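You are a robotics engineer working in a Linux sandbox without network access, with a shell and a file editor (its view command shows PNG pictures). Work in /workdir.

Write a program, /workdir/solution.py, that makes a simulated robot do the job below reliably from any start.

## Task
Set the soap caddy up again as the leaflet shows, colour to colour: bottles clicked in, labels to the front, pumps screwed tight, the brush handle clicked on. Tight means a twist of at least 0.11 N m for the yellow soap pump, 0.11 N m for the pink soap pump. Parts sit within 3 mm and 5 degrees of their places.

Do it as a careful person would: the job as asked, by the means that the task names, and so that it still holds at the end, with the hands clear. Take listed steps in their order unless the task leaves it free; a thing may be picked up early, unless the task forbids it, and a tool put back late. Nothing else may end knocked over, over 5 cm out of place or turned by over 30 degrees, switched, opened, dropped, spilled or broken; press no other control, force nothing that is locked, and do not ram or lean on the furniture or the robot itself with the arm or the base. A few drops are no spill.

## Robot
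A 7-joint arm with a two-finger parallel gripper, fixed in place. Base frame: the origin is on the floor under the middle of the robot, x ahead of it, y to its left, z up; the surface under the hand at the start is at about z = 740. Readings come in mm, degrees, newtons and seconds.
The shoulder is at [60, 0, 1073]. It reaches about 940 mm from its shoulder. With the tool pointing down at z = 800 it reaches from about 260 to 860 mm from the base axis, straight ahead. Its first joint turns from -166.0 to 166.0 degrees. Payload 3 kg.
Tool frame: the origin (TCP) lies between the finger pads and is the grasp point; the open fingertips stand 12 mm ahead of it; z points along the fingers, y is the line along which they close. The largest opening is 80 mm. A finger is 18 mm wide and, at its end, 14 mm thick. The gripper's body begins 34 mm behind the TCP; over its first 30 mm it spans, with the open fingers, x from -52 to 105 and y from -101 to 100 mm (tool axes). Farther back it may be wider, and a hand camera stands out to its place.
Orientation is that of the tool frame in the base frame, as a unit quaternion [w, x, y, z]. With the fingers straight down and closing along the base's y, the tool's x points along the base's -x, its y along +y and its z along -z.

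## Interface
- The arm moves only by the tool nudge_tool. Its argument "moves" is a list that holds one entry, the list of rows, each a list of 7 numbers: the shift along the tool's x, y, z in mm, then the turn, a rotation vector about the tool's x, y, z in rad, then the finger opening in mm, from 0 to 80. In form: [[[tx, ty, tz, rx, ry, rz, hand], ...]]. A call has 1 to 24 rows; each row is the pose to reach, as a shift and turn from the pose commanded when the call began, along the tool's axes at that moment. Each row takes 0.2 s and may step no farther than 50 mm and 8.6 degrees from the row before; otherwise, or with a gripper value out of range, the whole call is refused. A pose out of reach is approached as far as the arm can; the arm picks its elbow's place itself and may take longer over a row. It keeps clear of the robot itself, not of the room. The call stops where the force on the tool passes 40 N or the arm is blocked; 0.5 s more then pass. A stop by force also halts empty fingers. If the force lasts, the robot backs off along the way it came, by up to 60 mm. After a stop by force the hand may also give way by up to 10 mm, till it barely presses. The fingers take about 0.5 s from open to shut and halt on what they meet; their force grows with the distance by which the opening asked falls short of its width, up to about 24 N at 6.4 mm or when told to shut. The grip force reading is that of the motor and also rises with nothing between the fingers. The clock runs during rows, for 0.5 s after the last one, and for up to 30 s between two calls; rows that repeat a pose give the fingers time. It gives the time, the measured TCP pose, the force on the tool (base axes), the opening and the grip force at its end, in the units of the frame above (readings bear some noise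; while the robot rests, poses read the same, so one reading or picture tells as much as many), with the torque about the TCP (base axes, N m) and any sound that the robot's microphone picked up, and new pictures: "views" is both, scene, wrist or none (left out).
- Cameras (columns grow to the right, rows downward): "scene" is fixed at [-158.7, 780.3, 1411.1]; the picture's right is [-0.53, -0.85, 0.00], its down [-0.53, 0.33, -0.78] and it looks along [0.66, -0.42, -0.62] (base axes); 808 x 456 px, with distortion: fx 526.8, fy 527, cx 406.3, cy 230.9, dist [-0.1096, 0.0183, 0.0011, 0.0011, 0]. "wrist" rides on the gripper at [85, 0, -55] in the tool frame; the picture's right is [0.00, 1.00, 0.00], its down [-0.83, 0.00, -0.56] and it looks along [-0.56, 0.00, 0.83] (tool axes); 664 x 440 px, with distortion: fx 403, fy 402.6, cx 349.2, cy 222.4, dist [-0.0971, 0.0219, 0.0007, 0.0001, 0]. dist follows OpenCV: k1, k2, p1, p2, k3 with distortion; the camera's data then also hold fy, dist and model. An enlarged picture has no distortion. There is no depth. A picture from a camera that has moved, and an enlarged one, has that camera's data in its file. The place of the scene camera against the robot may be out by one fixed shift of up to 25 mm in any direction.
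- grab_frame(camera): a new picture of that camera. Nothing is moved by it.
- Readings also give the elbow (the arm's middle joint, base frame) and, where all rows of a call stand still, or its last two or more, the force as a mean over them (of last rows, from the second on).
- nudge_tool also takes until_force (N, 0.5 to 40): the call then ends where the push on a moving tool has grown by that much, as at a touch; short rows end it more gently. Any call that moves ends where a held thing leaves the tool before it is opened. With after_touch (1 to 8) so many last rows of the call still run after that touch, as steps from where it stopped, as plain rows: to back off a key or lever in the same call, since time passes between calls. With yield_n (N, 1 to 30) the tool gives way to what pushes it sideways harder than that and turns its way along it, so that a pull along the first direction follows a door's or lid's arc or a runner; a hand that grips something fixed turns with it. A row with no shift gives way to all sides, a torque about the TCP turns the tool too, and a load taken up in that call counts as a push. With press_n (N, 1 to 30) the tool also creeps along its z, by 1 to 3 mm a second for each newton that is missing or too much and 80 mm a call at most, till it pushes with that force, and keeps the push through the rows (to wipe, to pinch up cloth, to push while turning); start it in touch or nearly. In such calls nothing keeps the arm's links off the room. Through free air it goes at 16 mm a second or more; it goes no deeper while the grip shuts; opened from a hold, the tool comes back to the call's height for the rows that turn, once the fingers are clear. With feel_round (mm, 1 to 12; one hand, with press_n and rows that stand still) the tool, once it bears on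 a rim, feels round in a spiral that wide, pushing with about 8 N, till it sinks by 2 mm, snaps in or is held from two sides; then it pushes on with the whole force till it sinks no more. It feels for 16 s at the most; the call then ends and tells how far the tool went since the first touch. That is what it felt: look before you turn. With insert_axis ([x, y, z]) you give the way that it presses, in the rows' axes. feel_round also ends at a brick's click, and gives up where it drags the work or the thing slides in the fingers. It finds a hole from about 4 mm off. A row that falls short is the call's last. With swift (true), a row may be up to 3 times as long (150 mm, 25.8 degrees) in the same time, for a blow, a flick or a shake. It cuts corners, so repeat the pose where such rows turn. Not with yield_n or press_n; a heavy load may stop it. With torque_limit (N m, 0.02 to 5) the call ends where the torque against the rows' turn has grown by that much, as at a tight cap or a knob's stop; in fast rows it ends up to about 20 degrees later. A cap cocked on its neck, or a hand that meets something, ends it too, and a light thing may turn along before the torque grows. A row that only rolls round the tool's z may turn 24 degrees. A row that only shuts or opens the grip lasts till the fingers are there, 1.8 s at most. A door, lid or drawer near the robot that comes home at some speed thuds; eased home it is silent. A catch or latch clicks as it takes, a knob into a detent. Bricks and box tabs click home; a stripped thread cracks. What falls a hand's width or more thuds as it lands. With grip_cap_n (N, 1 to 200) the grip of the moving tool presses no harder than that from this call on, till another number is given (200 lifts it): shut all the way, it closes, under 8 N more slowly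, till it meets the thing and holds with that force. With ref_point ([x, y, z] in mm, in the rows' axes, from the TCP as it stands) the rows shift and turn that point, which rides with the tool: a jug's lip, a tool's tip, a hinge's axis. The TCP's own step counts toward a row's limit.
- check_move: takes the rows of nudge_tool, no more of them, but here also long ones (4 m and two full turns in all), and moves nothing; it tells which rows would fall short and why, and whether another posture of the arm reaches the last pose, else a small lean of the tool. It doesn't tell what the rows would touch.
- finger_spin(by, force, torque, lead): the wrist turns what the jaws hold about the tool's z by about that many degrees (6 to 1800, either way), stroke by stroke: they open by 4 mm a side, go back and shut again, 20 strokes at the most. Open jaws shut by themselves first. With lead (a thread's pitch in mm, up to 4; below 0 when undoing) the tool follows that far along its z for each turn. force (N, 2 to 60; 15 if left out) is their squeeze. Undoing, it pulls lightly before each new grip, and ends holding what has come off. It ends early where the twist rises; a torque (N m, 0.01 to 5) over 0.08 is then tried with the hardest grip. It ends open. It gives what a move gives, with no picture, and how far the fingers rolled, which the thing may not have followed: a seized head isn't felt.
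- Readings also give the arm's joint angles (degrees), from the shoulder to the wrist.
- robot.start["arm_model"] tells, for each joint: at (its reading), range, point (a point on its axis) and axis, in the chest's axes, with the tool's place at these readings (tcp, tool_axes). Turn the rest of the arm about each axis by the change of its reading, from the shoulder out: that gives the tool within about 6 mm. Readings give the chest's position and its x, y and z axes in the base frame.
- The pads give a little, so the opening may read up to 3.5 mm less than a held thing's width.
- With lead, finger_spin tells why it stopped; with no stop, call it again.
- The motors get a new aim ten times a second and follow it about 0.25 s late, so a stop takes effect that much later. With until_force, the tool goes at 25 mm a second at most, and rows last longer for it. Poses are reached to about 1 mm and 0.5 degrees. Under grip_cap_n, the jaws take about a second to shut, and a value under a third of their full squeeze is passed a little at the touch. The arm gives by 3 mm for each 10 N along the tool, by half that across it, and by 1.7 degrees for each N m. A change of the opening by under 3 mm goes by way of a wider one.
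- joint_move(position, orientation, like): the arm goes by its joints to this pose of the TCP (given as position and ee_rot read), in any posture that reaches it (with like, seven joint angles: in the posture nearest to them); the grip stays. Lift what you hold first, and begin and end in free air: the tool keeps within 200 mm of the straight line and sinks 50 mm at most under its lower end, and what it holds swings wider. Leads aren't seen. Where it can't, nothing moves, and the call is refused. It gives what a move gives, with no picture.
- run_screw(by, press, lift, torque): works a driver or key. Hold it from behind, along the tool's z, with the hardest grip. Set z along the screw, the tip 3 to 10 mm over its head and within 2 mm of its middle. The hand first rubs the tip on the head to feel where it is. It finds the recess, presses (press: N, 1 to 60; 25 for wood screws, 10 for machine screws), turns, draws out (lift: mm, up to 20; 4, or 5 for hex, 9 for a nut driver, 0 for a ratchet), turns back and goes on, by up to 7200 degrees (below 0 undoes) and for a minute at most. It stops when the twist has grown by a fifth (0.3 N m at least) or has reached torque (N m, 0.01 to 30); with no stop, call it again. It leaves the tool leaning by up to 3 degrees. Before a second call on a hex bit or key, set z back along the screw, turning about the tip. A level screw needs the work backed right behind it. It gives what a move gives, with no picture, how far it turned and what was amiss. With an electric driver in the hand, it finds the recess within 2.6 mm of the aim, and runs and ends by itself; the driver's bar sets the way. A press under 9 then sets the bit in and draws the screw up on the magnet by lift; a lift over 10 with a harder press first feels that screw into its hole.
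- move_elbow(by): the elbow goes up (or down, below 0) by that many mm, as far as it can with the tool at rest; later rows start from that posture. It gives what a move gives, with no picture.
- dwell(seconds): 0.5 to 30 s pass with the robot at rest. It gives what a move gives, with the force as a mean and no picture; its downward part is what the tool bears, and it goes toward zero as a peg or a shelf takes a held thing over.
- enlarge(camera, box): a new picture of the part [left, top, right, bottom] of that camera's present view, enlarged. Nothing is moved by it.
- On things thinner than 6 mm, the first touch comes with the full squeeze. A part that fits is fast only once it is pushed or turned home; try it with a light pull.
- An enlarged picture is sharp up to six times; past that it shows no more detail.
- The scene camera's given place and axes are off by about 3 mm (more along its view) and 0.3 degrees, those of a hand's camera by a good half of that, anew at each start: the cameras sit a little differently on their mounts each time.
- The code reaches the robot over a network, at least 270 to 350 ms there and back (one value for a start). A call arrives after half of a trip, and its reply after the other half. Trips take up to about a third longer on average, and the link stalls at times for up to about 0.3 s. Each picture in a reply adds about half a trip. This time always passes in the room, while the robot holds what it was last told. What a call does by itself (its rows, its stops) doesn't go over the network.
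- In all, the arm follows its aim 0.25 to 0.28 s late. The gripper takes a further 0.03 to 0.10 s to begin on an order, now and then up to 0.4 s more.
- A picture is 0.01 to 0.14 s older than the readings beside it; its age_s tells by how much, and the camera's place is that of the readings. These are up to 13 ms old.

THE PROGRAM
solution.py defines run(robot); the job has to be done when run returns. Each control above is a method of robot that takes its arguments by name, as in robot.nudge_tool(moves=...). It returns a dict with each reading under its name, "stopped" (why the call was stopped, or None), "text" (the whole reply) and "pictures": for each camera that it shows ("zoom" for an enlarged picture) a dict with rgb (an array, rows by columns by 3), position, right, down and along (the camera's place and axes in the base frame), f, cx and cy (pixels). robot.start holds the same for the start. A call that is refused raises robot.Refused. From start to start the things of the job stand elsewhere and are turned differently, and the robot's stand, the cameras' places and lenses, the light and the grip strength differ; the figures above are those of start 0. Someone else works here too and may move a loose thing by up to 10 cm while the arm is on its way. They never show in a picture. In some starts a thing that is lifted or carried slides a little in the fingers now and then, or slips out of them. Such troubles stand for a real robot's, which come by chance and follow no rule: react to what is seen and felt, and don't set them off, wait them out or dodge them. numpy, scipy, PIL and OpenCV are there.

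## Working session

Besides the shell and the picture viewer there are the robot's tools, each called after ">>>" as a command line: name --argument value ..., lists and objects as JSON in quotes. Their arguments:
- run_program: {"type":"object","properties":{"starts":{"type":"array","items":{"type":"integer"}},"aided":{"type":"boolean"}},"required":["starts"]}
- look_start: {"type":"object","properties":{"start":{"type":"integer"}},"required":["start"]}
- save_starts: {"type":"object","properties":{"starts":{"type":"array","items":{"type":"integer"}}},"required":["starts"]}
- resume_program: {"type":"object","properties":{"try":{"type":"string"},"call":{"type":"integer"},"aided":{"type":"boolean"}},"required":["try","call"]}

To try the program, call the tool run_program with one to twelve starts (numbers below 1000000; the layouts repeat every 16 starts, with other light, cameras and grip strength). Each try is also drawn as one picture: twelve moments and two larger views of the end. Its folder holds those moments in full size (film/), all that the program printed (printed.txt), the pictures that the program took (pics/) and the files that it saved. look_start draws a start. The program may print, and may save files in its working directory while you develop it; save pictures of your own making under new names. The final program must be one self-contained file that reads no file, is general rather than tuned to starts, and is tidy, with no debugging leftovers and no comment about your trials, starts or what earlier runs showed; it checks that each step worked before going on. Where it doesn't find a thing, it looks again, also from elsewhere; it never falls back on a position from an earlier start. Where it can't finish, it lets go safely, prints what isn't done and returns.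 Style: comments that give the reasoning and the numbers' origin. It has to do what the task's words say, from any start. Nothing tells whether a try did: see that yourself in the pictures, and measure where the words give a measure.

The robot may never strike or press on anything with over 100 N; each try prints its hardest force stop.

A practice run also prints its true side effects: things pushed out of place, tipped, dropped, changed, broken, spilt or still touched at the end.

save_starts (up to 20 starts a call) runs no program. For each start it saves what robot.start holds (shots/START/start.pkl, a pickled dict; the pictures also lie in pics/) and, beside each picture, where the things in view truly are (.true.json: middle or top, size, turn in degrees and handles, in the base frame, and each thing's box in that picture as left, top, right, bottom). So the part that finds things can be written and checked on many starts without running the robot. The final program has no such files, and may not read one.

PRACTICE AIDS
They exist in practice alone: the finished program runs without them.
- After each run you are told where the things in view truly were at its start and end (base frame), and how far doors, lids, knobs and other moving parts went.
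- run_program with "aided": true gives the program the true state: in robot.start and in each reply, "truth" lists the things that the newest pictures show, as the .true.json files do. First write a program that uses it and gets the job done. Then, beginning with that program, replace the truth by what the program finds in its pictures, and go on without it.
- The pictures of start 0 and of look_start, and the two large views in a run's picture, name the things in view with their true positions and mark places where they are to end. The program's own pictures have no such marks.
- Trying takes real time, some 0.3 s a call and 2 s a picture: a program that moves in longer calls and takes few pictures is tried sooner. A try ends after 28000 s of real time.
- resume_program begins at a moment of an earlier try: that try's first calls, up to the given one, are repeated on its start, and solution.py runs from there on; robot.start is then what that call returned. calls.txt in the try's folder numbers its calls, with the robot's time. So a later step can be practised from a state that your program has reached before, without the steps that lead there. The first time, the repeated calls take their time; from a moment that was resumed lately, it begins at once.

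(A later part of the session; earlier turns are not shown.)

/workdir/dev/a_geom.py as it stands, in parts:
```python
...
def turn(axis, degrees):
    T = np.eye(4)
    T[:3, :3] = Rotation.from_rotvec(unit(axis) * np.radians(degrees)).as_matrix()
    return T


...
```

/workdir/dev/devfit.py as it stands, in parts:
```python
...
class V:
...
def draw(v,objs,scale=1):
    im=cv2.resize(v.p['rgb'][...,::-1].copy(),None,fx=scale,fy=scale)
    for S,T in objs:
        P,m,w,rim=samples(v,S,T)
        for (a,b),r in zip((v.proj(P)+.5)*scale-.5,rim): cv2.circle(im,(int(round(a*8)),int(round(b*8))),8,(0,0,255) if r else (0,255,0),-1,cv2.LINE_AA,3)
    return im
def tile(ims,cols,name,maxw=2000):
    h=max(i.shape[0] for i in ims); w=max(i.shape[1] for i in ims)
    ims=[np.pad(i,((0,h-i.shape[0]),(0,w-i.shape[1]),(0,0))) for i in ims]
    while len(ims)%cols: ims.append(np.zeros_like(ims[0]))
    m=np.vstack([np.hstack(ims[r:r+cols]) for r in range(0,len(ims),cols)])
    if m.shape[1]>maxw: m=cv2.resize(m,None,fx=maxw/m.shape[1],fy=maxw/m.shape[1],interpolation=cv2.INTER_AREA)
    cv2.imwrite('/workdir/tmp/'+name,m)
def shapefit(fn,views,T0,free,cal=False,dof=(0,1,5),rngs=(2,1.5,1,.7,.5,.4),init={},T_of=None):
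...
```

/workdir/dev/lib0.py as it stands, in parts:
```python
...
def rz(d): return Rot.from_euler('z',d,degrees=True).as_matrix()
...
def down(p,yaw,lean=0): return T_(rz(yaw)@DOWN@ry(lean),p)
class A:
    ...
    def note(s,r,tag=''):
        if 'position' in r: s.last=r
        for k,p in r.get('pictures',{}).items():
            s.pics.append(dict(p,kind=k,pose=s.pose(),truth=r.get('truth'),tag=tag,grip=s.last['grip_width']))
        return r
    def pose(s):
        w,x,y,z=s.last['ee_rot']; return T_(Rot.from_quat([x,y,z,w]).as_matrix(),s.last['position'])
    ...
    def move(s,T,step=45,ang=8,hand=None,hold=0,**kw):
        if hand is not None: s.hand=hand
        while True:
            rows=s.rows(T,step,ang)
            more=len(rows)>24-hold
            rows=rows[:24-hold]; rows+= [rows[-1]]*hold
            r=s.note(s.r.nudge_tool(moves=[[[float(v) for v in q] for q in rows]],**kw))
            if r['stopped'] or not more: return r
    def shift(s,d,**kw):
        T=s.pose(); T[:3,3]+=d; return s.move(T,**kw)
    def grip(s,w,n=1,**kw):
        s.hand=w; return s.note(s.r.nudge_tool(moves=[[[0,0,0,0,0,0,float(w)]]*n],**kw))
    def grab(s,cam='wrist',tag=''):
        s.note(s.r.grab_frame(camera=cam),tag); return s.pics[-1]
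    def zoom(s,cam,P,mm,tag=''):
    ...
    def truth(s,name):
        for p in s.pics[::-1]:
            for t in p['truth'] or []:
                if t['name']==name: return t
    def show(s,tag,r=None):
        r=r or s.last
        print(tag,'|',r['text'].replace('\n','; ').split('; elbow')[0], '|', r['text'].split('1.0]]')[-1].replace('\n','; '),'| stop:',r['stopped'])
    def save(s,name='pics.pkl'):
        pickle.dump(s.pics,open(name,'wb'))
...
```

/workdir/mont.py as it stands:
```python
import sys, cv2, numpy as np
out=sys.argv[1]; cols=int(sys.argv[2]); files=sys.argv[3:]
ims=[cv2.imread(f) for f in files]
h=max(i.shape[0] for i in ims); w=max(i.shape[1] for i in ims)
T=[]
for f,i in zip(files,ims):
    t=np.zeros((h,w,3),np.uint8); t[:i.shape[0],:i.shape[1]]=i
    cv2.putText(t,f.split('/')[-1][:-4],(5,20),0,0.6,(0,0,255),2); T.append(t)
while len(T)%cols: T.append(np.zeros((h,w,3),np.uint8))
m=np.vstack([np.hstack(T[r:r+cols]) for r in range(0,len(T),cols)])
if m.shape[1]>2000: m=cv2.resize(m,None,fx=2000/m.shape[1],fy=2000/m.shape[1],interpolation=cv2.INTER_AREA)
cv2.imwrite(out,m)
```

View /workdir/tmp/a.png

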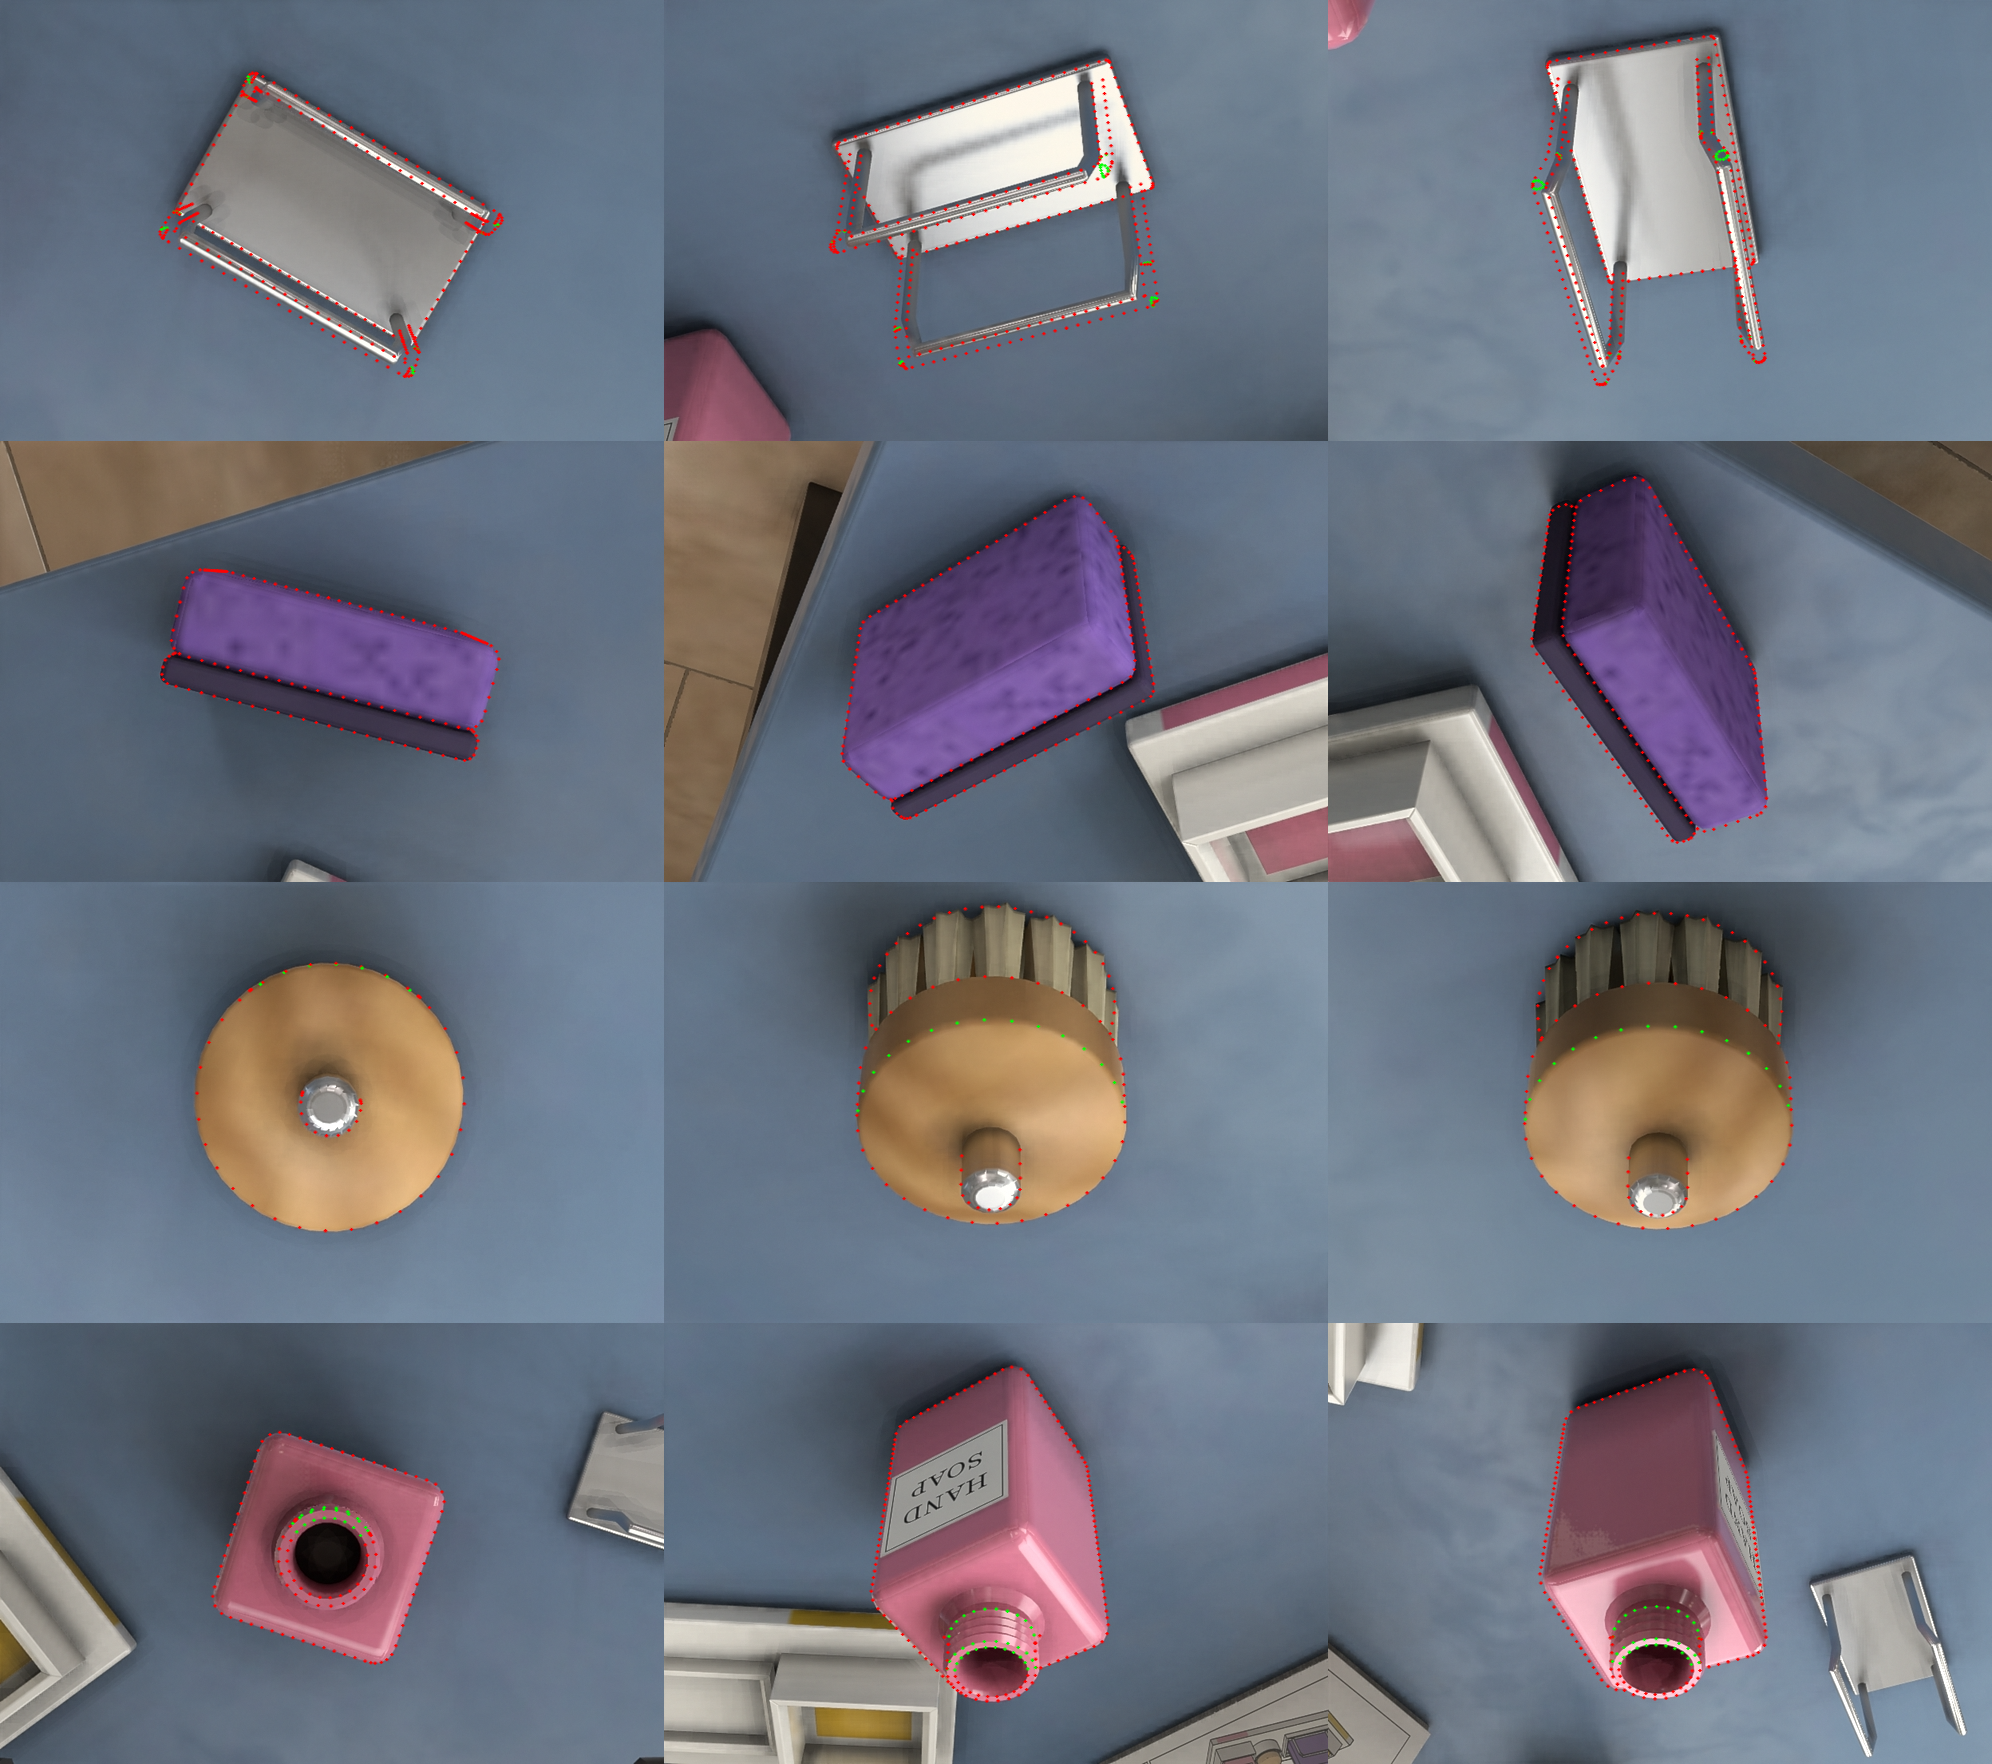

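```bash
cd /workdir/dev; cat > f3.py <<'EOF'
exec(open('/workdir/dev/devfit.py').read())
A_=pickle.load(open('../runs/004_start12/pics.pkl','rb'))
Zs=[p for p in A_ if p['kind']=='zoom']
C=pickle.load(open('C12.pkl','rb'))
vs=[V(p) for p in Zs if p['tag'].startswith('sponge rack')]
for v in vs: v.C=C
S,T,_=shapefit(rack,vs,shift(288.6,603.3,740)@turn(Z,129.5),'t x y h k xt yt L W h2'.split(),rngs=(1,1,1,1,.7,.7,.5,.4,.4),init=dict(x=31,xt=29,y=17,yt=20.5,h=43.5,h2=43.5,r=2,k=34,t=4))
tile([draw(v,[(S,T)],1.5)[80:600,200:800] for v in vs],3,'a.png')
EOF
python3 f3.py
cat > e3.py <<'EOF'
def run(robot):
    a=A(robot)
    C=np.array([556.1,386.75,0]); cy=-86.59
    def cad(x,z): return C+rz(cy)@np.array([x,0,z])+[0,0,740]
    def go(p,yaw,lean=0,h=960):
        U=a.pose(); U[2,3]=max(h,U[2,3]); a.move(U)
        a.move(down([p[0],p[1],h],yaw,lean)); a.move(down(p,yaw,lean),step=30); a.move(down(p,yaw,lean))
    def snap(tag,dz=-30,mm=90):
        a.grab('wrist',tag); a.zoom('scene',a.pose()[:3,3]+[0,0,dz],mm,tag)
    def T(n):
        a.grab('scene'); t=a.truth(n); print('   truth',t['name'],t['centre'],t['yaw'],t['tilt'],t['foot_top_z'])
    def job(n,p,yaw,w,q,yaw2,force,pre=25):
        print('=====',n)
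        a.hand=w; go(p,yaw); a.show('at'); snap(n+' open')
        a.grip(0,grip_cap_n=200); a.show('shut')
        a.shift([0,0,80]); a.show('lift'); snap(n+' held'); T(n)
        go(q+[0,0,pre],yaw2); snap(n+' over'); T(n)
        r=a.move(down(q+[0,0,-8],yaw2),step=3,until_force=5); a.show('touch'); print(q); T(n)
        if force:
            for k in range(12):
                r=a.note(robot.nudge_tool(moves=[[[0,0,1,0,0,0,0]]*3])); a.show('push')
                if r['mean force'][2]>force or r['stopped']: break
            T(n)
            for k in range(12):
                r=a.note(robot.nudge_tool(moves=[[[0,0,-1.5,0,0,0,0]]*3])); a.show('pull')
                if r['mean force'][2]<-3 or r['stopped']: break
            T(n)
        a.grip(w); a.shift([0,0,100]); T(n)
    job('sponge rack',[288.6,603.5,785],129.5-180+0,65,cad(-31,14+45),cy,0)
    job('scouring sponge',[458.4,211.3,740+50],-76.5,50,cad(-31,14+4+50),cy,0,pre=55)
    job('brush head',[234.4,478.1,740+32],30,62,cad(50,14+32),cy,0,pre=35)
    job('hand soap bottle',[409.1,540.8,740+84],-51.25,78,cad(113,14+84),cy,30,pre=35)
    a.save()
EOF
cat lib0.py e3.py > ../solution.py
```

```text
rack median res 0.073 pos [288.25 603.21 740.  ] yaw 129.53 C [ 1.25  2.17 -0.14] [ 0.21 -0.01  0.01]
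    {'t': 3.17, 'x': 30.01, 'y': 16.87, 'h': 43.25, 'k': 33.6, 'xt': 28.48, 'yt': 20.53, 'L': 37.25, 'W': 21.57, 'h2': 43.56}
```

View /workdir/tmp/a.png

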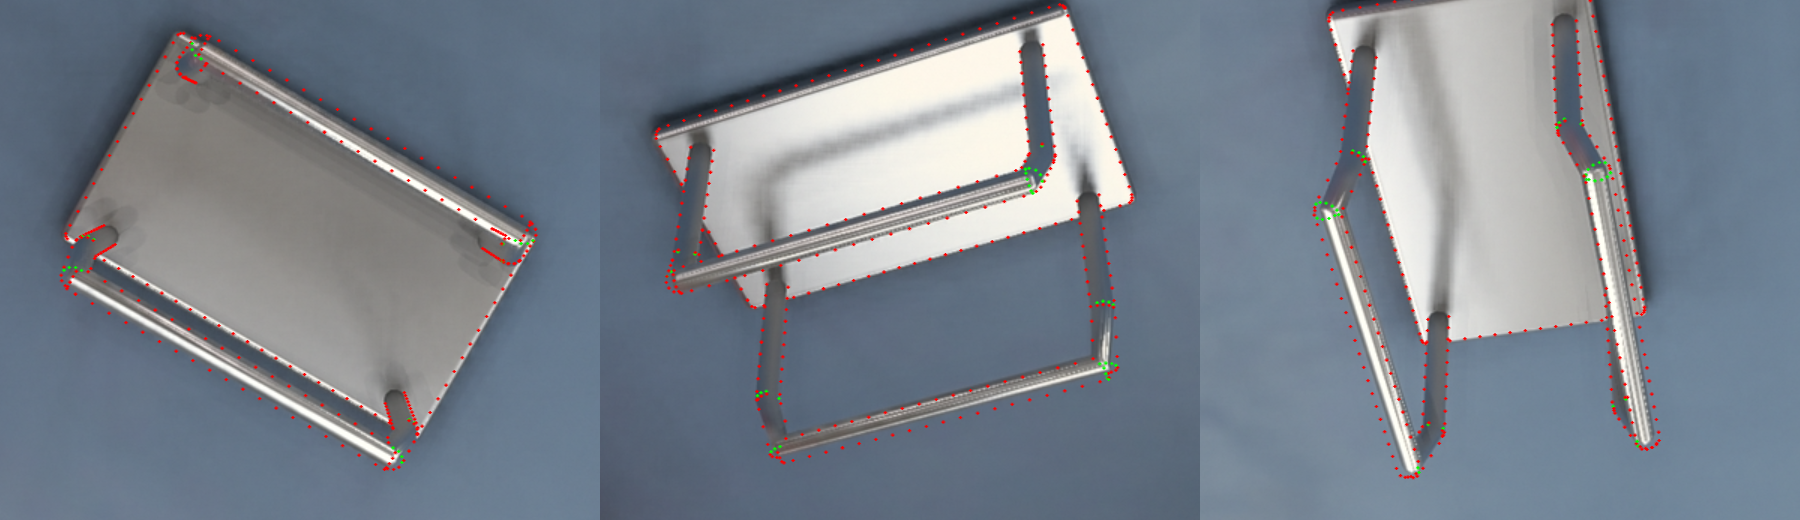

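>>> run_program --starts '[12]' --aided true

```text
start 12: the program ran to its end; ended at 140 s after 115 calls; force stops 0; side effects: none; picture: runs/006_start12/film.png
truly, at the start (base frame, mm): soap caddy middle [556.0, 387.0, 760.0], turned -87.0 degrees; sponge rack middle [289.0, 603.0, 763.0], turned 130.0 degrees; scouring sponge middle [459.0, 211.0, 768.0], turned -76.0 degrees; brush head middle [235.0, 478.0, 763.0], turned 141.0 degrees; dish soap bottle middle [390.0, 778.0, 796.0], turned -171.0 degrees; yellow soap pump middle [729.0, 265.0, 811.0], turned -42.0 degrees; hand soap bottle middle [409.0, 541.0, 796.0], turned -51.0 degrees; pink soap pump middle [770.0, 228.0, 811.0], turned -42.0 degrees; brush handle middle [818.0, 199.0, 806.0], turned -42.0 degrees
truly, at the end (base frame, mm): soap caddy middle [557.0, 387.0, 760.0], turned -87.0 degrees; sponge rack middle [288.0, 601.0, 763.0], turned 128.0 degrees; scouring sponge middle [554.0, 417.0, 782.0], turned -86.0 degrees; brush head middle [560.0, 335.0, 777.0], turned 24.0 degrees; yellow soap pump middle [729.0, 265.0, 811.0], turned -42.0 degrees; hand soap bottle middle [563.0, 273.0, 811.0], turned -87.0 degrees; pink soap pump middle [770.0, 228.0, 811.0], turned -42.0 degrees; brush handle middle [818.0, 199.0, 806.0], turned -42.0 degrees; drying stand middle [777.0, 236.0, 781.0], turned -42.0 degrees; leaflet middle [687.0, 663.0, 873.0], turned -42.0 degrees
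 None
pull | t: 126.9; position: [563.4, 274.7, 838.3]; ee_rot: [-0.003, 0.686, 0.728, 0.002]; force: [-5.7, -0.5, 17.6]; mean force: [-5.97, -0.38, 18.11]; wrist_torque: [-0.01, 0.26, 0.0]; grip_width: 53.9; grip_force: 28.8; joint angles: [58.3, 29.0, -29.2, 121.2, 24.8, 35.4, 98.2] |  | stop: None
pull | t: 128.3; position: [563.4, 274.7, 838.3]; ee_rot: [-0.003, 0.686, 0.728, 0.002]; force: [-4.1, -0.4, 14.1]; mean force: [-4.24, 0.18, 13.17]; wrist_torque: [-0.05, 0.23, 0.04]; grip_width: 53.9; grip_force: 29.2; joint angles: [58.3, 29.0, -29.2, 121.3, 24.8, 35.4, 98.2] |  | stop: None
pull | t: 129.7; position: [563.4, 274.7, 838.3]; ee_rot: [-0.003, 0.686, 0.728, 0.002]; force: [-3.3, 1.5, 9.1]; mean force: [-2.79, 0.98, 8.7]; wrist_torque: [0.07, 0.19, -0.09]; grip_width: 53.9; grip_force: 29.5; joint angles: [58.3, 28.9, -29.2, 121.3, 24.8, 35.4, 98.3] |  | stop: None
pull | t: 131.1; position: [563.4, 274.7, 838.3]; ee_rot: [-0.003, 0.686, 0.728, 0.002]; force: [0.8, 1.6, 5.4]; mean force: [0.98, 2.4, 5.79]; wrist_torque: [0.06, 0.18, -0.09]; grip_width: 53.9; grip_force: 28.7; joint angles: [58.3, 28.9, -29.2, 121.3, 24.8, 35.3, 98.3] |  | stop: None
pull | t: 132.5; position: [563.4, 274.7, 838.3]; ee_rot: [-0.003, 0.686, 0.728, 0.002]; force: [-0.6, 2.3, 1.2]; mean force: [0.01, 2.46, 2.14]; wrist_torque: [0.08, 0.15, 0.0]; grip_width: 53.9; grip_force: 28.9; joint angles: [58.3, 28.9, -29.2, 121.3, 24.8, 35.3, 98.3] |  | stop: None
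pull | t: 133.9; position: [563.4, 274.7, 838.3]; ee_rot: [-0.003, 0.686, 0.728, 0.002]; force: [0.4, 3.0, -0.4]; mean force: [0.75, 2.91, -0.2]; wrist_torque: [0.06, 0.12, -0.05]; grip_width: 53.9; grip_force: 29.3; joint angles: [58.3, 28.9, -29.2, 121.4, 24.8, 35.3, 98.3] |  | stop: None
pull | t: 135.3; position: [563.4, 274.7, 838.3]; ee_rot: [-0.003, 0.686, 0.728, 0.002]; force: [1.2, 3.0, -2.4]; mean force: [1.8, 3.14, -2.54]; wrist_torque: [0.14, 0.1, -0.11]; grip_width: 53.9; grip_force: 28.9; joint angles: [58.3, 28.9, -29.2, 121.4, 24.7, 35.3, 98.2] |  | stop: None
pull | t: 136.8; position: [563.0, 273.7, 840.1]; ee_rot: [-0.002, 0.686, 0.728, 0.003]; force: [-0.9, 1.5, -2.2]; mean force: [-0.04, 1.63, -3.48]; wrist_torque: [0.08, 0.0, 0.02]; grip_width: 53.9; grip_force: 28.9; joint angles: [58.5, 28.5, -29.4, 121.6, 24.5, 35.3, 98.4] | ; heard: pop | stop: None
   truth hand soap bottle [563.0, 273.0, 812.0] -87.0 0 [756.0, 868.0]
   truth hand soap bottle [563.0, 273.0, 811.0] -87.0 0 [755.0, 867.0]
```

```bash
cd /workdir; cat > dev/brief.sh <<'EOF'
#!/bin/bash
sed -E 's/; joint angles: \[[^]]*\]//; s/; ee_rot: \[[^]]*\]//; s/; force: \[[^]]*\]; mean/; mean/; s/wrist_torque/tq/; s/grip_width/w/; s/grip_force/gf/; s/position: //; s/\| stop: None//' "$1"
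EOF
chmod +x dev/brief.sh; dev/brief.sh runs/006_start12/printed.txt | head -60; python3 mont.py tmp/a.png 4 $(ls runs/006_start12/pics/*{zoom,wrist}*.png | sort | tail -n +2 | head -24)
```

```text
===== sponge rack
at | t: 6.4; [288.1, 603.5, 785.0]; force: [-0.7, -0.1, 0.0]; tq: [-0.03, 0.01, 0.04]; w: 65.4; gf: 0.0 |  
shut | t: 9.0; [288.2, 603.4, 784.8]; mean force: [0.12, 0.06, 0.14]; tq: [0.01, 0.01, 0.01]; w: 42.3; gf: 28.6 |  
lift | t: 11.2; [288.6, 602.3, 864.8]; force: [0.2, 0.4, 0.4]; tq: [0.02, 0.01, 0.0]; w: 0.1; gf: 20.2 | ; stopped in row 2: the held thing left the tool; the commanded pose is now the measured one | stop: stopped in row 2: the held thing left the tool; the commanded pose is now the measured one
   truth sponge rack [288.0, 601.0, 763.0] 128.0 0 [740.0, 786.0]
   truth sponge rack [288.0, 601.0, 763.0] 128.0 0 [740.0, 786.0]
touch | t: 23.8; [554.5, 417.6, 790.8]; force: [0.0, -0.7, -0.3]; tq: [0.0, 0.01, -0.01]; w: 0.1; gf: 20.4 |  
[554.26 417.7  799.  ]
   truth sponge rack [288.0, 601.0, 763.0] 128.0 0 [740.0, 786.0]
   truth sponge rack [288.0, 601.0, 763.0] 128.0 0 [740.0, 786.0]
===== scouring sponge
at | t: 33.9; [457.8, 211.4, 790.8]; force: [0.5, -0.4, 0.8]; tq: [-0.03, 0.01, 0.0]; w: 49.9; gf: 0.1 |  
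shut | t: 36.0; [457.8, 211.3, 790.8]; mean force: [0.12, 0.12, -0.16]; tq: [-0.02, 0.02, -0.06]; w: 26.1; gf: 29.2 |  
lift | t: 37.2; [456.9, 211.5, 870.8]; force: [-0.4, -0.2, -0.7]; tq: [-0.01, 0.0, -0.01]; w: 26.1; gf: 29.7 |  
   truth scouring sponge [457.0, 211.0, 848.0] -76.0 0 [820.0, 876.0]
   truth scouring sponge [554.0, 417.0, 840.0] -86.0 1 [812.0, 868.0]
touch | t: 50.9; [554.8, 417.7, 804.7]; force: [0.0, -0.2, 1.3]; tq: [0.03, 0.0, 0.0]; w: 26.1; gf: 28.8 | ; stopped in row 21: the force on the tool changed by as much as was asked; the commanded pose now lies on the row's line, as far along as the tool got | stop: stopped in row 21: the force on the tool changed by as much as was asked; the commanded pose now lies on the row's line, as far along as the tool got
[554.26 417.7  808.  ]
   truth scouring sponge [555.0, 417.0, 782.0] -86.0 1 [754.0, 810.0]
   truth scouring sponge [554.0, 417.0, 782.0] -86.0 0 [754.0, 810.0]
===== brush head
at | t: 62.6; [233.8, 477.5, 771.7]; force: [-0.5, -0.4, -0.6]; tq: [0.02, 0.01, 0.0]; w: 62.4; gf: 0.1 |  
shut | t: 65.2; [233.8, 477.6, 771.8]; mean force: [-0.11, 0.15, 0.26]; tq: [-0.01, 0.03, 0.01]; w: 40.9; gf: 29.2 |  
lift | t: 66.4; [233.3, 477.0, 850.9]; force: [0.1, -0.1, -0.6]; tq: [0.01, 0.0, 0.02]; w: 40.9; gf: 29.0 |  
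   truth brush head [234.0, 478.0, 843.0] 141.0 0 [819.0, 866.0]
   truth brush head [559.0, 336.0, 813.0] 24.0 0 [789.0, 837.0]
touch | t: 80.7; [559.4, 336.7, 786.2]; force: [-0.2, 0.5, 0.3]; tq: [0.0, 0.02, 0.03]; w: 40.9; gf: 29.5 | ; stopped in row 14: the force on the tool changed by as much as was asked; the commanded pose now lies on the row's line, as far along as the tool got | stop: stopped in row 14: the force on the tool changed by as much as was asked; the commanded pose now lies on the row's line, as far along as the tool got
[559.07 336.84 786.  ]
   truth brush head [559.0, 336.0, 778.0] 24.0 0 [755.0, 802.0]
   truth brush head [559.0, 336.0, 777.0] 24.0 0 [754.0, 801.0]
===== hand soap bottle
at | t: 90.3; [408.6, 540.3, 823.9]; force: [-0.5, -0.6, -0.4]; tq: [-0.01, -0.02, 0.02]; w: 77.8; gf: 0.0 |  
shut | t: 92.8; [408.9, 541.0, 824.2]; mean force: [0.14, 0.57, 1.54]; tq: [-0.09, 0.04, 0.01]; w: 53.9; gf: 28.9 |  
lift | t: 94.2; [408.3, 540.3, 903.0]; force: [-0.8, 0.1, -2.2]; tq: [0.03, 0.02, -0.01]; w: 53.9; gf: 29.0 |  
   truth hand soap bottle [409.0, 540.0, 875.0] -51.0 0 [819.0, 931.0]
   truth hand soap bottle [563.0, 273.0, 845.0] -87.0 0 [788.0, 901.0]
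touch | t: 106.3; [563.1, 274.8, 838.3]; force: [0.1, 4.0, -3.1]; tq: [-0.01, 0.15, -0.09]; w: 53.9; gf: 28.9 | ; heard: snap; stopped in row 14: the force on the tool changed by as much as was asked; the commanded pose now lies on the row's line, as far along as the tool got | stop: stopped in row 14: the force on the tool changed by as much as was asked; the commanded pose now lies on the row's line, as far along as the tool got
[562.82 273.95 838.  ]
   truth hand soap bottle [563.0, 274.0, 810.0] -87.0 0 [754.0, 866.0]
push | t: 108.1; [563.1, 274.8, 838.3]; mean force: [0.62, 2.72, -2.43]; tq: [0.03, 0.14, -0.03]; w: 53.9; gf: 28.9 |  
push | t: 109.5; [563.1, 274.8, 838.3]; mean force: [0.32, 3.01, -0.54]; tq: [0.06, 0.2, -0.02]; w: 53.9; gf: 29.2 |  
push | t: 110.9; [563.1, 274.8, 838.3]; mean force: [-0.61, 2.53, 1.53]; tq: [0.01, 0.21, 0.04]; w: 53.9; gf: 28.9 |  
push | t: 112.3; [563.1, 274.7, 838.3]; mean force: [-1.43, 1.96, 4.01]; tq: [0.0, 0.22, -0.01]; w: 53.9; gf: 29.2 |  
push | t: 113.7; [563.1, 274.7, 838.3]; mean force: [-1.95, 1.8, 6.76]; tq: [-0.03, 0.24, 0.01]; w: 53.9; gf: 28.9 |  
push | t: 115.1; [563.1, 274.7, 838.3]; mean force: [-2.43, 1.63, 8.49]; tq: [-0.02, 0.22, 0.03]; w: 53.9; gf: 29.3 |  
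push | t: 116.5; [563.2, 274.7, 838.3]; mean force: [-4.33, 0.83, 12.71]; tq: [-0.11, 0.26, 0.03]; w: 53.9; gf: 28.9 |  
push | t: 117.9; [563.2, 274.7, 838.3]; mean force: [-4.03, 0.5, 13.18]; tq: [-0.08, 0.24, -0.07]; w: 53.9; gf: 29.2 |  
push | t: 119.3; [563.2, 274.7, 838.3]; mean force: [-5.24, 0.27, 15.37]; tq: [-0.08, 0.26, -0.07]; w: 53.9; gf: 28.9 |  
push | t: 120.7; [563.2, 274.7, 838.3]; mean force: [-5.84, 0.11, 17.34]; tq: [-0.05, 0.3, -0.04]; w: 53.9; gf: 28.8 |  
push | t: 122.1; [563.3, 274.7, 838.3]; mean force: [-6.59, -0.95, 19.77]; tq: [-0.04, 0.35, -0.07]; w: 53.9; gf: 29.1 |  
push | t: 123.5; [563.3, 274.7, 838.3]; mean force: [-7.47, -1.32, 22.24]; tq: [-0.12, 0.32, -0.08]; w: 53.9; gf: 29.0 |  
   truth hand soap bottle [563.0, 274.0, 810.0] -87.0 0 [754.0, 866.0]
pull | t: 125.4; [563.4, 274.7, 838.3]; mean force: [-6.49, -0.81, 19.81]; tq: [-0.1, 0.29, 0.01]; w: 53.9; gf: 28.7 |  
pull | t: 126.9; [563.4, 274.7, 838.3]; mean force: [-5.97, -0.38, 18.11]; tq: [-0.01, 0.26, 0.0]; w: 53.9; gf: 28.8 |  
pull | t: 128.3; [563.4, 274.7, 838.3]; mean force: [-4.24, 0.18, 13.17]; tq: [-0.05, 0.23, 0.04]; w: 53.9; gf: 29.2 |  
pull | t: 129.7; [563.4, 274.7, 838.3]; mean force: [-2.79, 0.98, 8.7]; tq: [0.07, 0.19, -0.09]; w: 53.9; gf: 29.5 |  
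pull | t: 131.1; [563.4, 274.7, 838.3]; mean force: [0.98, 2.4, 5.79]; tq: [0.06, 0.18, -0.09]; w: 53.9; gf: 28.7 |  
pull | t: 132.5; [563.4, 274.7, 838.3]; mean force: [0.01, 2.46, 2.14]; tq: [0.08, 0.15, 0.0]; w: 53.9; gf: 28.9 |  
pull | t: 133.9; [563.4, 274.7, 838.3]; mean force: [0.75, 2.91, -0.2]; tq: [0.06, 0.12, -0.05]; w: 53.9; gf: 29.3 |  
pull | t: 135.3; [563.4, 274.7, 838.3]; mean force: [1.8, 3.14, -2.54]; tq: [0.14, 0.1, -0.11]; w: 53.9; gf: 28.9 |  
```

View /workdir/tmp/a.png

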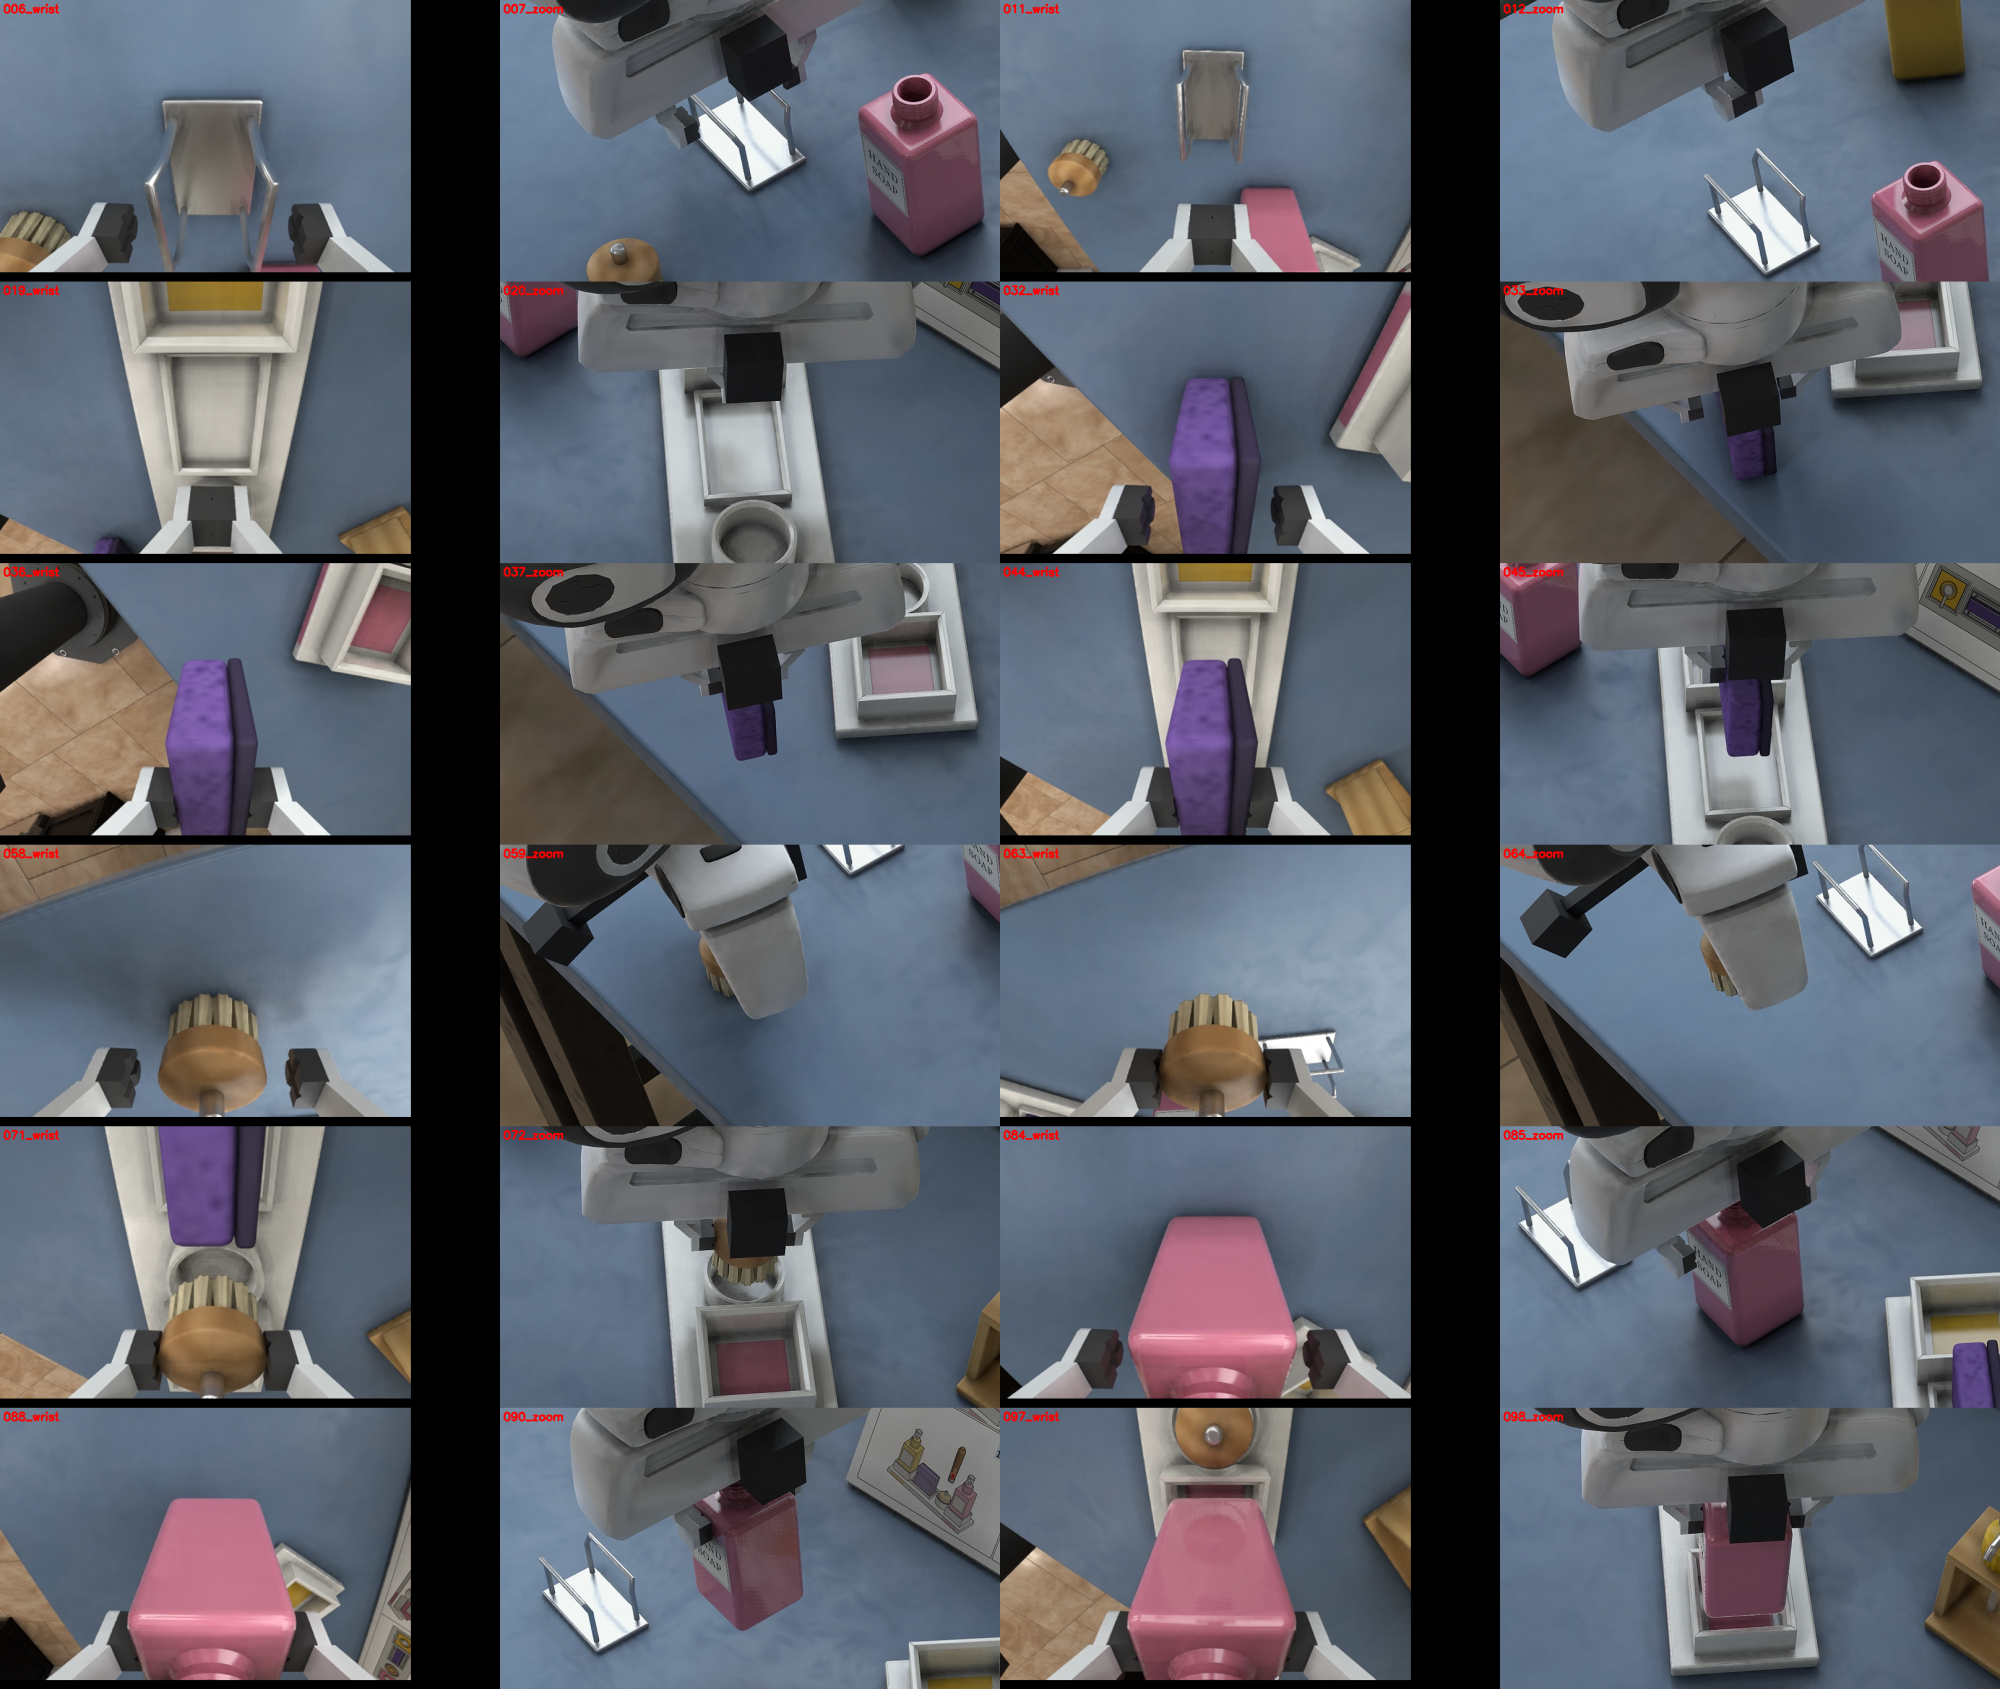

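```bash
cd /workdir/dev; cat > e4.py <<'EOF'
def run(robot):
    a=A(robot)
    C=np.array([556.1,386.75,0]); cy=-86.59
    def cad(x,z): return C+rz(cy)@np.array([x,0,z])+[0,0,740]
    def err(T):
        P=a.pose(); return P[:3,3]-T[:3,3], np.degrees(Rot.from_matrix(P[:3,:3]@T[:3,:3].T).as_rotvec())
    def go(p,yaw,lean=0,h=1000,n=3):
        U=a.pose(); U[2,3]=max(h,U[2,3]); a.move(U)
        a.move(down([p[0],p[1],h],yaw,lean)); T=down(p,yaw,lean); a.move(T,step=30); print('err',*err(T))
        for k in range(n): a.move(T); print('err',*err(T))
    def snap(tag,dz=-30,mm=90):
        a.grab('wrist',tag); a.zoom('scene',a.pose()[:3,3]+[0,0,dz],mm,tag)
    def T(n):
        a.grab('scene'); t=a.truth(n); print('   truth',t['name'],t['centre'],t['yaw'],t['tilt'],t['foot_top_z'])
    def job(n,p,yaw,w,q,yaw2,force=5,pre=25,lift=80,rel=True):
        print('=====',n)
        a.hand=w; go(p,yaw); a.show('at'); snap(n+' open')
        a.grip(0,grip_cap_n=200); a.show('shut')
        a.shift([0,0,lift],step=20); a.show('lift'); snap(n+' held'); T(n)
        go(q+[0,0,pre],yaw2); snap(n+' over'); T(n)
        r=a.move(down(q+[0,0,-8],yaw2),step=4,until_force=force); a.show('touch'); print(q); T(n)
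        if rel: a.grip(w); a.shift([0,0,100]); T(n)
    job('sponge rack',[288.3,603.2,783],129.5-180+0,65,cad(-31,14+43),cy)
    job('brush head',[234.4,478.1,740+32],30,62,cad(50,14+32),cy,pre=35)
    job('hand soap bottle',[409.1,540.8,740+84],-51.25,78,cad(113,14+84),cy,8,pre=35)
    job('pink soap pump',[776.7,235.4,839],-42+45,44,cad(113,14+112-10+17),cy+45+90,4,pre=85,lift=90,rel=False)
    a.save()
EOF
cat lib0.py e4.py > ../solution.py
```

```text
(no output)
```

>>> run_program --starts '[12]' --aided true

```text
start 12: the program ran to its end; ended at 126 s after 105 calls; force stops 0; side effects: ss pump2 is still touched; picture: runs/007_start12/film.png
truly, at the start (base frame, mm): soap caddy middle [556.0, 387.0, 760.0], turned -87.0 degrees; sponge rack middle [289.0, 603.0, 763.0], turned 130.0 degrees; scouring sponge middle [459.0, 211.0, 768.0], turned -76.0 degrees; brush head middle [235.0, 478.0, 763.0], turned 141.0 degrees; dish soap bottle middle [390.0, 778.0, 796.0], turned -171.0 degrees; yellow soap pump middle [729.0, 265.0, 811.0], turned -42.0 degrees; hand soap bottle middle [409.0, 541.0, 796.0], turned -51.0 degrees; pink soap pump middle [770.0, 228.0, 811.0], turned -42.0 degrees; brush handle middle [818.0, 199.0, 806.0], turned -42.0 degrees
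truly, at the end (base frame, mm): soap caddy middle [556.0, 387.0, 760.0], turned -87.0 degrees; sponge rack middle [554.0, 417.0, 777.0], turned 93.0 degrees; scouring sponge middle [459.0, 211.0, 768.0], turned -76.0 degrees; brush head middle [559.0, 336.0, 777.0], turned 20.0 degrees; dish soap bottle middle [390.0, 778.0, 796.0], turned -171.0 degrees; yellow soap pump middle [729.0, 265.0, 811.0], turned -42.0 degrees; hand soap bottle middle [563.0, 274.0, 810.0], turned -86.0 degrees; pink soap pump middle [564.0, 264.0, 849.0], turned 3.0 degrees; brush handle middle [818.0, 199.0, 806.0], turned -42.0 degrees; drying stand middle [777.0, 236.0, 781.0], turned -42.0 degrees; leaflet middle [687.0, 663.0, 873.0], turned -42.0 degrees
e: 29.2; joint angles: [56.5, 28.3, -27.3, 121.7, 22.8, 34.6, 99.3] | ; heard: snap; stopped in row 11: the force on the tool changed by as much as was asked; the commanded pose now lies on the row's line, as far along as the tool got | stop: stopped in row 11: the force on the tool changed by as much as was asked; the commanded pose now lies on the row's line, as far along as the tool got
[562.82 273.95 838.  ]
   truth hand soap bottle [563.0, 274.0, 810.0] -86.0 0 [754.0, 866.0]
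   truth hand soap bottle [563.0, 274.0, 810.0] -86.0 0 [754.0, 866.0]
===== pink soap pump
err [0.1 1.9 0.7] [-0.22 -0.24 -0.25]
err [ 0.6 -0.5 -0.2] [0.11 0.23 0.21]
err [-0.7 -0.4 -0.4] [-0.    0.11  0.21]
err [ 0.  -0.4 -0.6] [ 0.01 -0.34 -0.25]
at | t: 106.1; position: [776.7, 235.0, 838.4]; ee_rot: [0.003, -0.024, 1.0, 0.0]; force: [-0.2, -0.1, -0.2]; wrist_torque: [-0.01, -0.01, 0.0]; grip_width: 44.1; grip_force: 0.0; joint angles: [29.2, 54.6, -16.1, 71.1, 15.7, 56.0, 8.2] |  | stop: None
shut | t: 108.2; position: [776.7, 235.0, 838.3]; ee_rot: [0.003, -0.024, 1.0, 0.0]; force: [-0.4, 0.3, 0.1]; mean force: [0.05, 0.17, -0.25]; wrist_torque: [0.0, 0.0, -0.02]; grip_width: 32.4; grip_force: 29.1; joint angles: [29.2, 54.6, -16.1, 71.1, 15.7, 56.0, 8.2] |  | stop: None
lift | t: 110.0; position: [776.3, 235.0, 928.8]; ee_rot: [0.003, -0.024, 1.0, 0.0]; force: [-0.4, -0.2, -0.8]; wrist_torque: [-0.01, -0.01, 0.01]; grip_width: 32.4; grip_force: 28.5; joint angles: [31.0, 47.5, -19.1, 70.5, 15.4, 64.1, 8.4] |  | stop: None
   truth pink soap pump [769.0, 228.0, 901.0] -42.0 0 [842.0, 960.0]
err [ 2.18 -1.25  0.1 ] [-0.42 -0.19 -0.25]
err [-0.12 -0.35 -0.1 ] [0.06 0.15 0.36]
err [-0.22 -0.15 -0.1 ] [ 0.09 -0.21 -0.1 ]
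err [-0.22 -0.35 -0.5 ] [ 0.07  0.41 -0.1 ]
   truth pink soap pump [563.0, 264.0, 931.0] 3.0 0 [871.0, 990.0]
touch | t: 125.6; position: [563.4, 273.7, 876.0]; ee_rot: [0.001, -0.409, 0.912, -0.001]; force: [-0.3, 0.3, 0.9]; wrist_torque: [0.01, -0.02, 0.0]; grip_width: 32.4; grip_force: 29.2; joint angles: [40.5, 20.9, -11.9, 122.5, 7.0, 37.0, -24.5] | ; heard: pop; stopped in row 23: the force on the tool changed by as much as was asked; the commanded pose now lies on the row's line, as far along as the tool got | stop: stopped in row 23: the force on the tool changed by as much as was asked; the commanded pose now lies on the row's line, as far along as the tool got
[562.82 273.95 873.  ]
   truth pink soap pump [564.0, 264.0, 849.0] 3.0 0 [790.0, 908.0]
```

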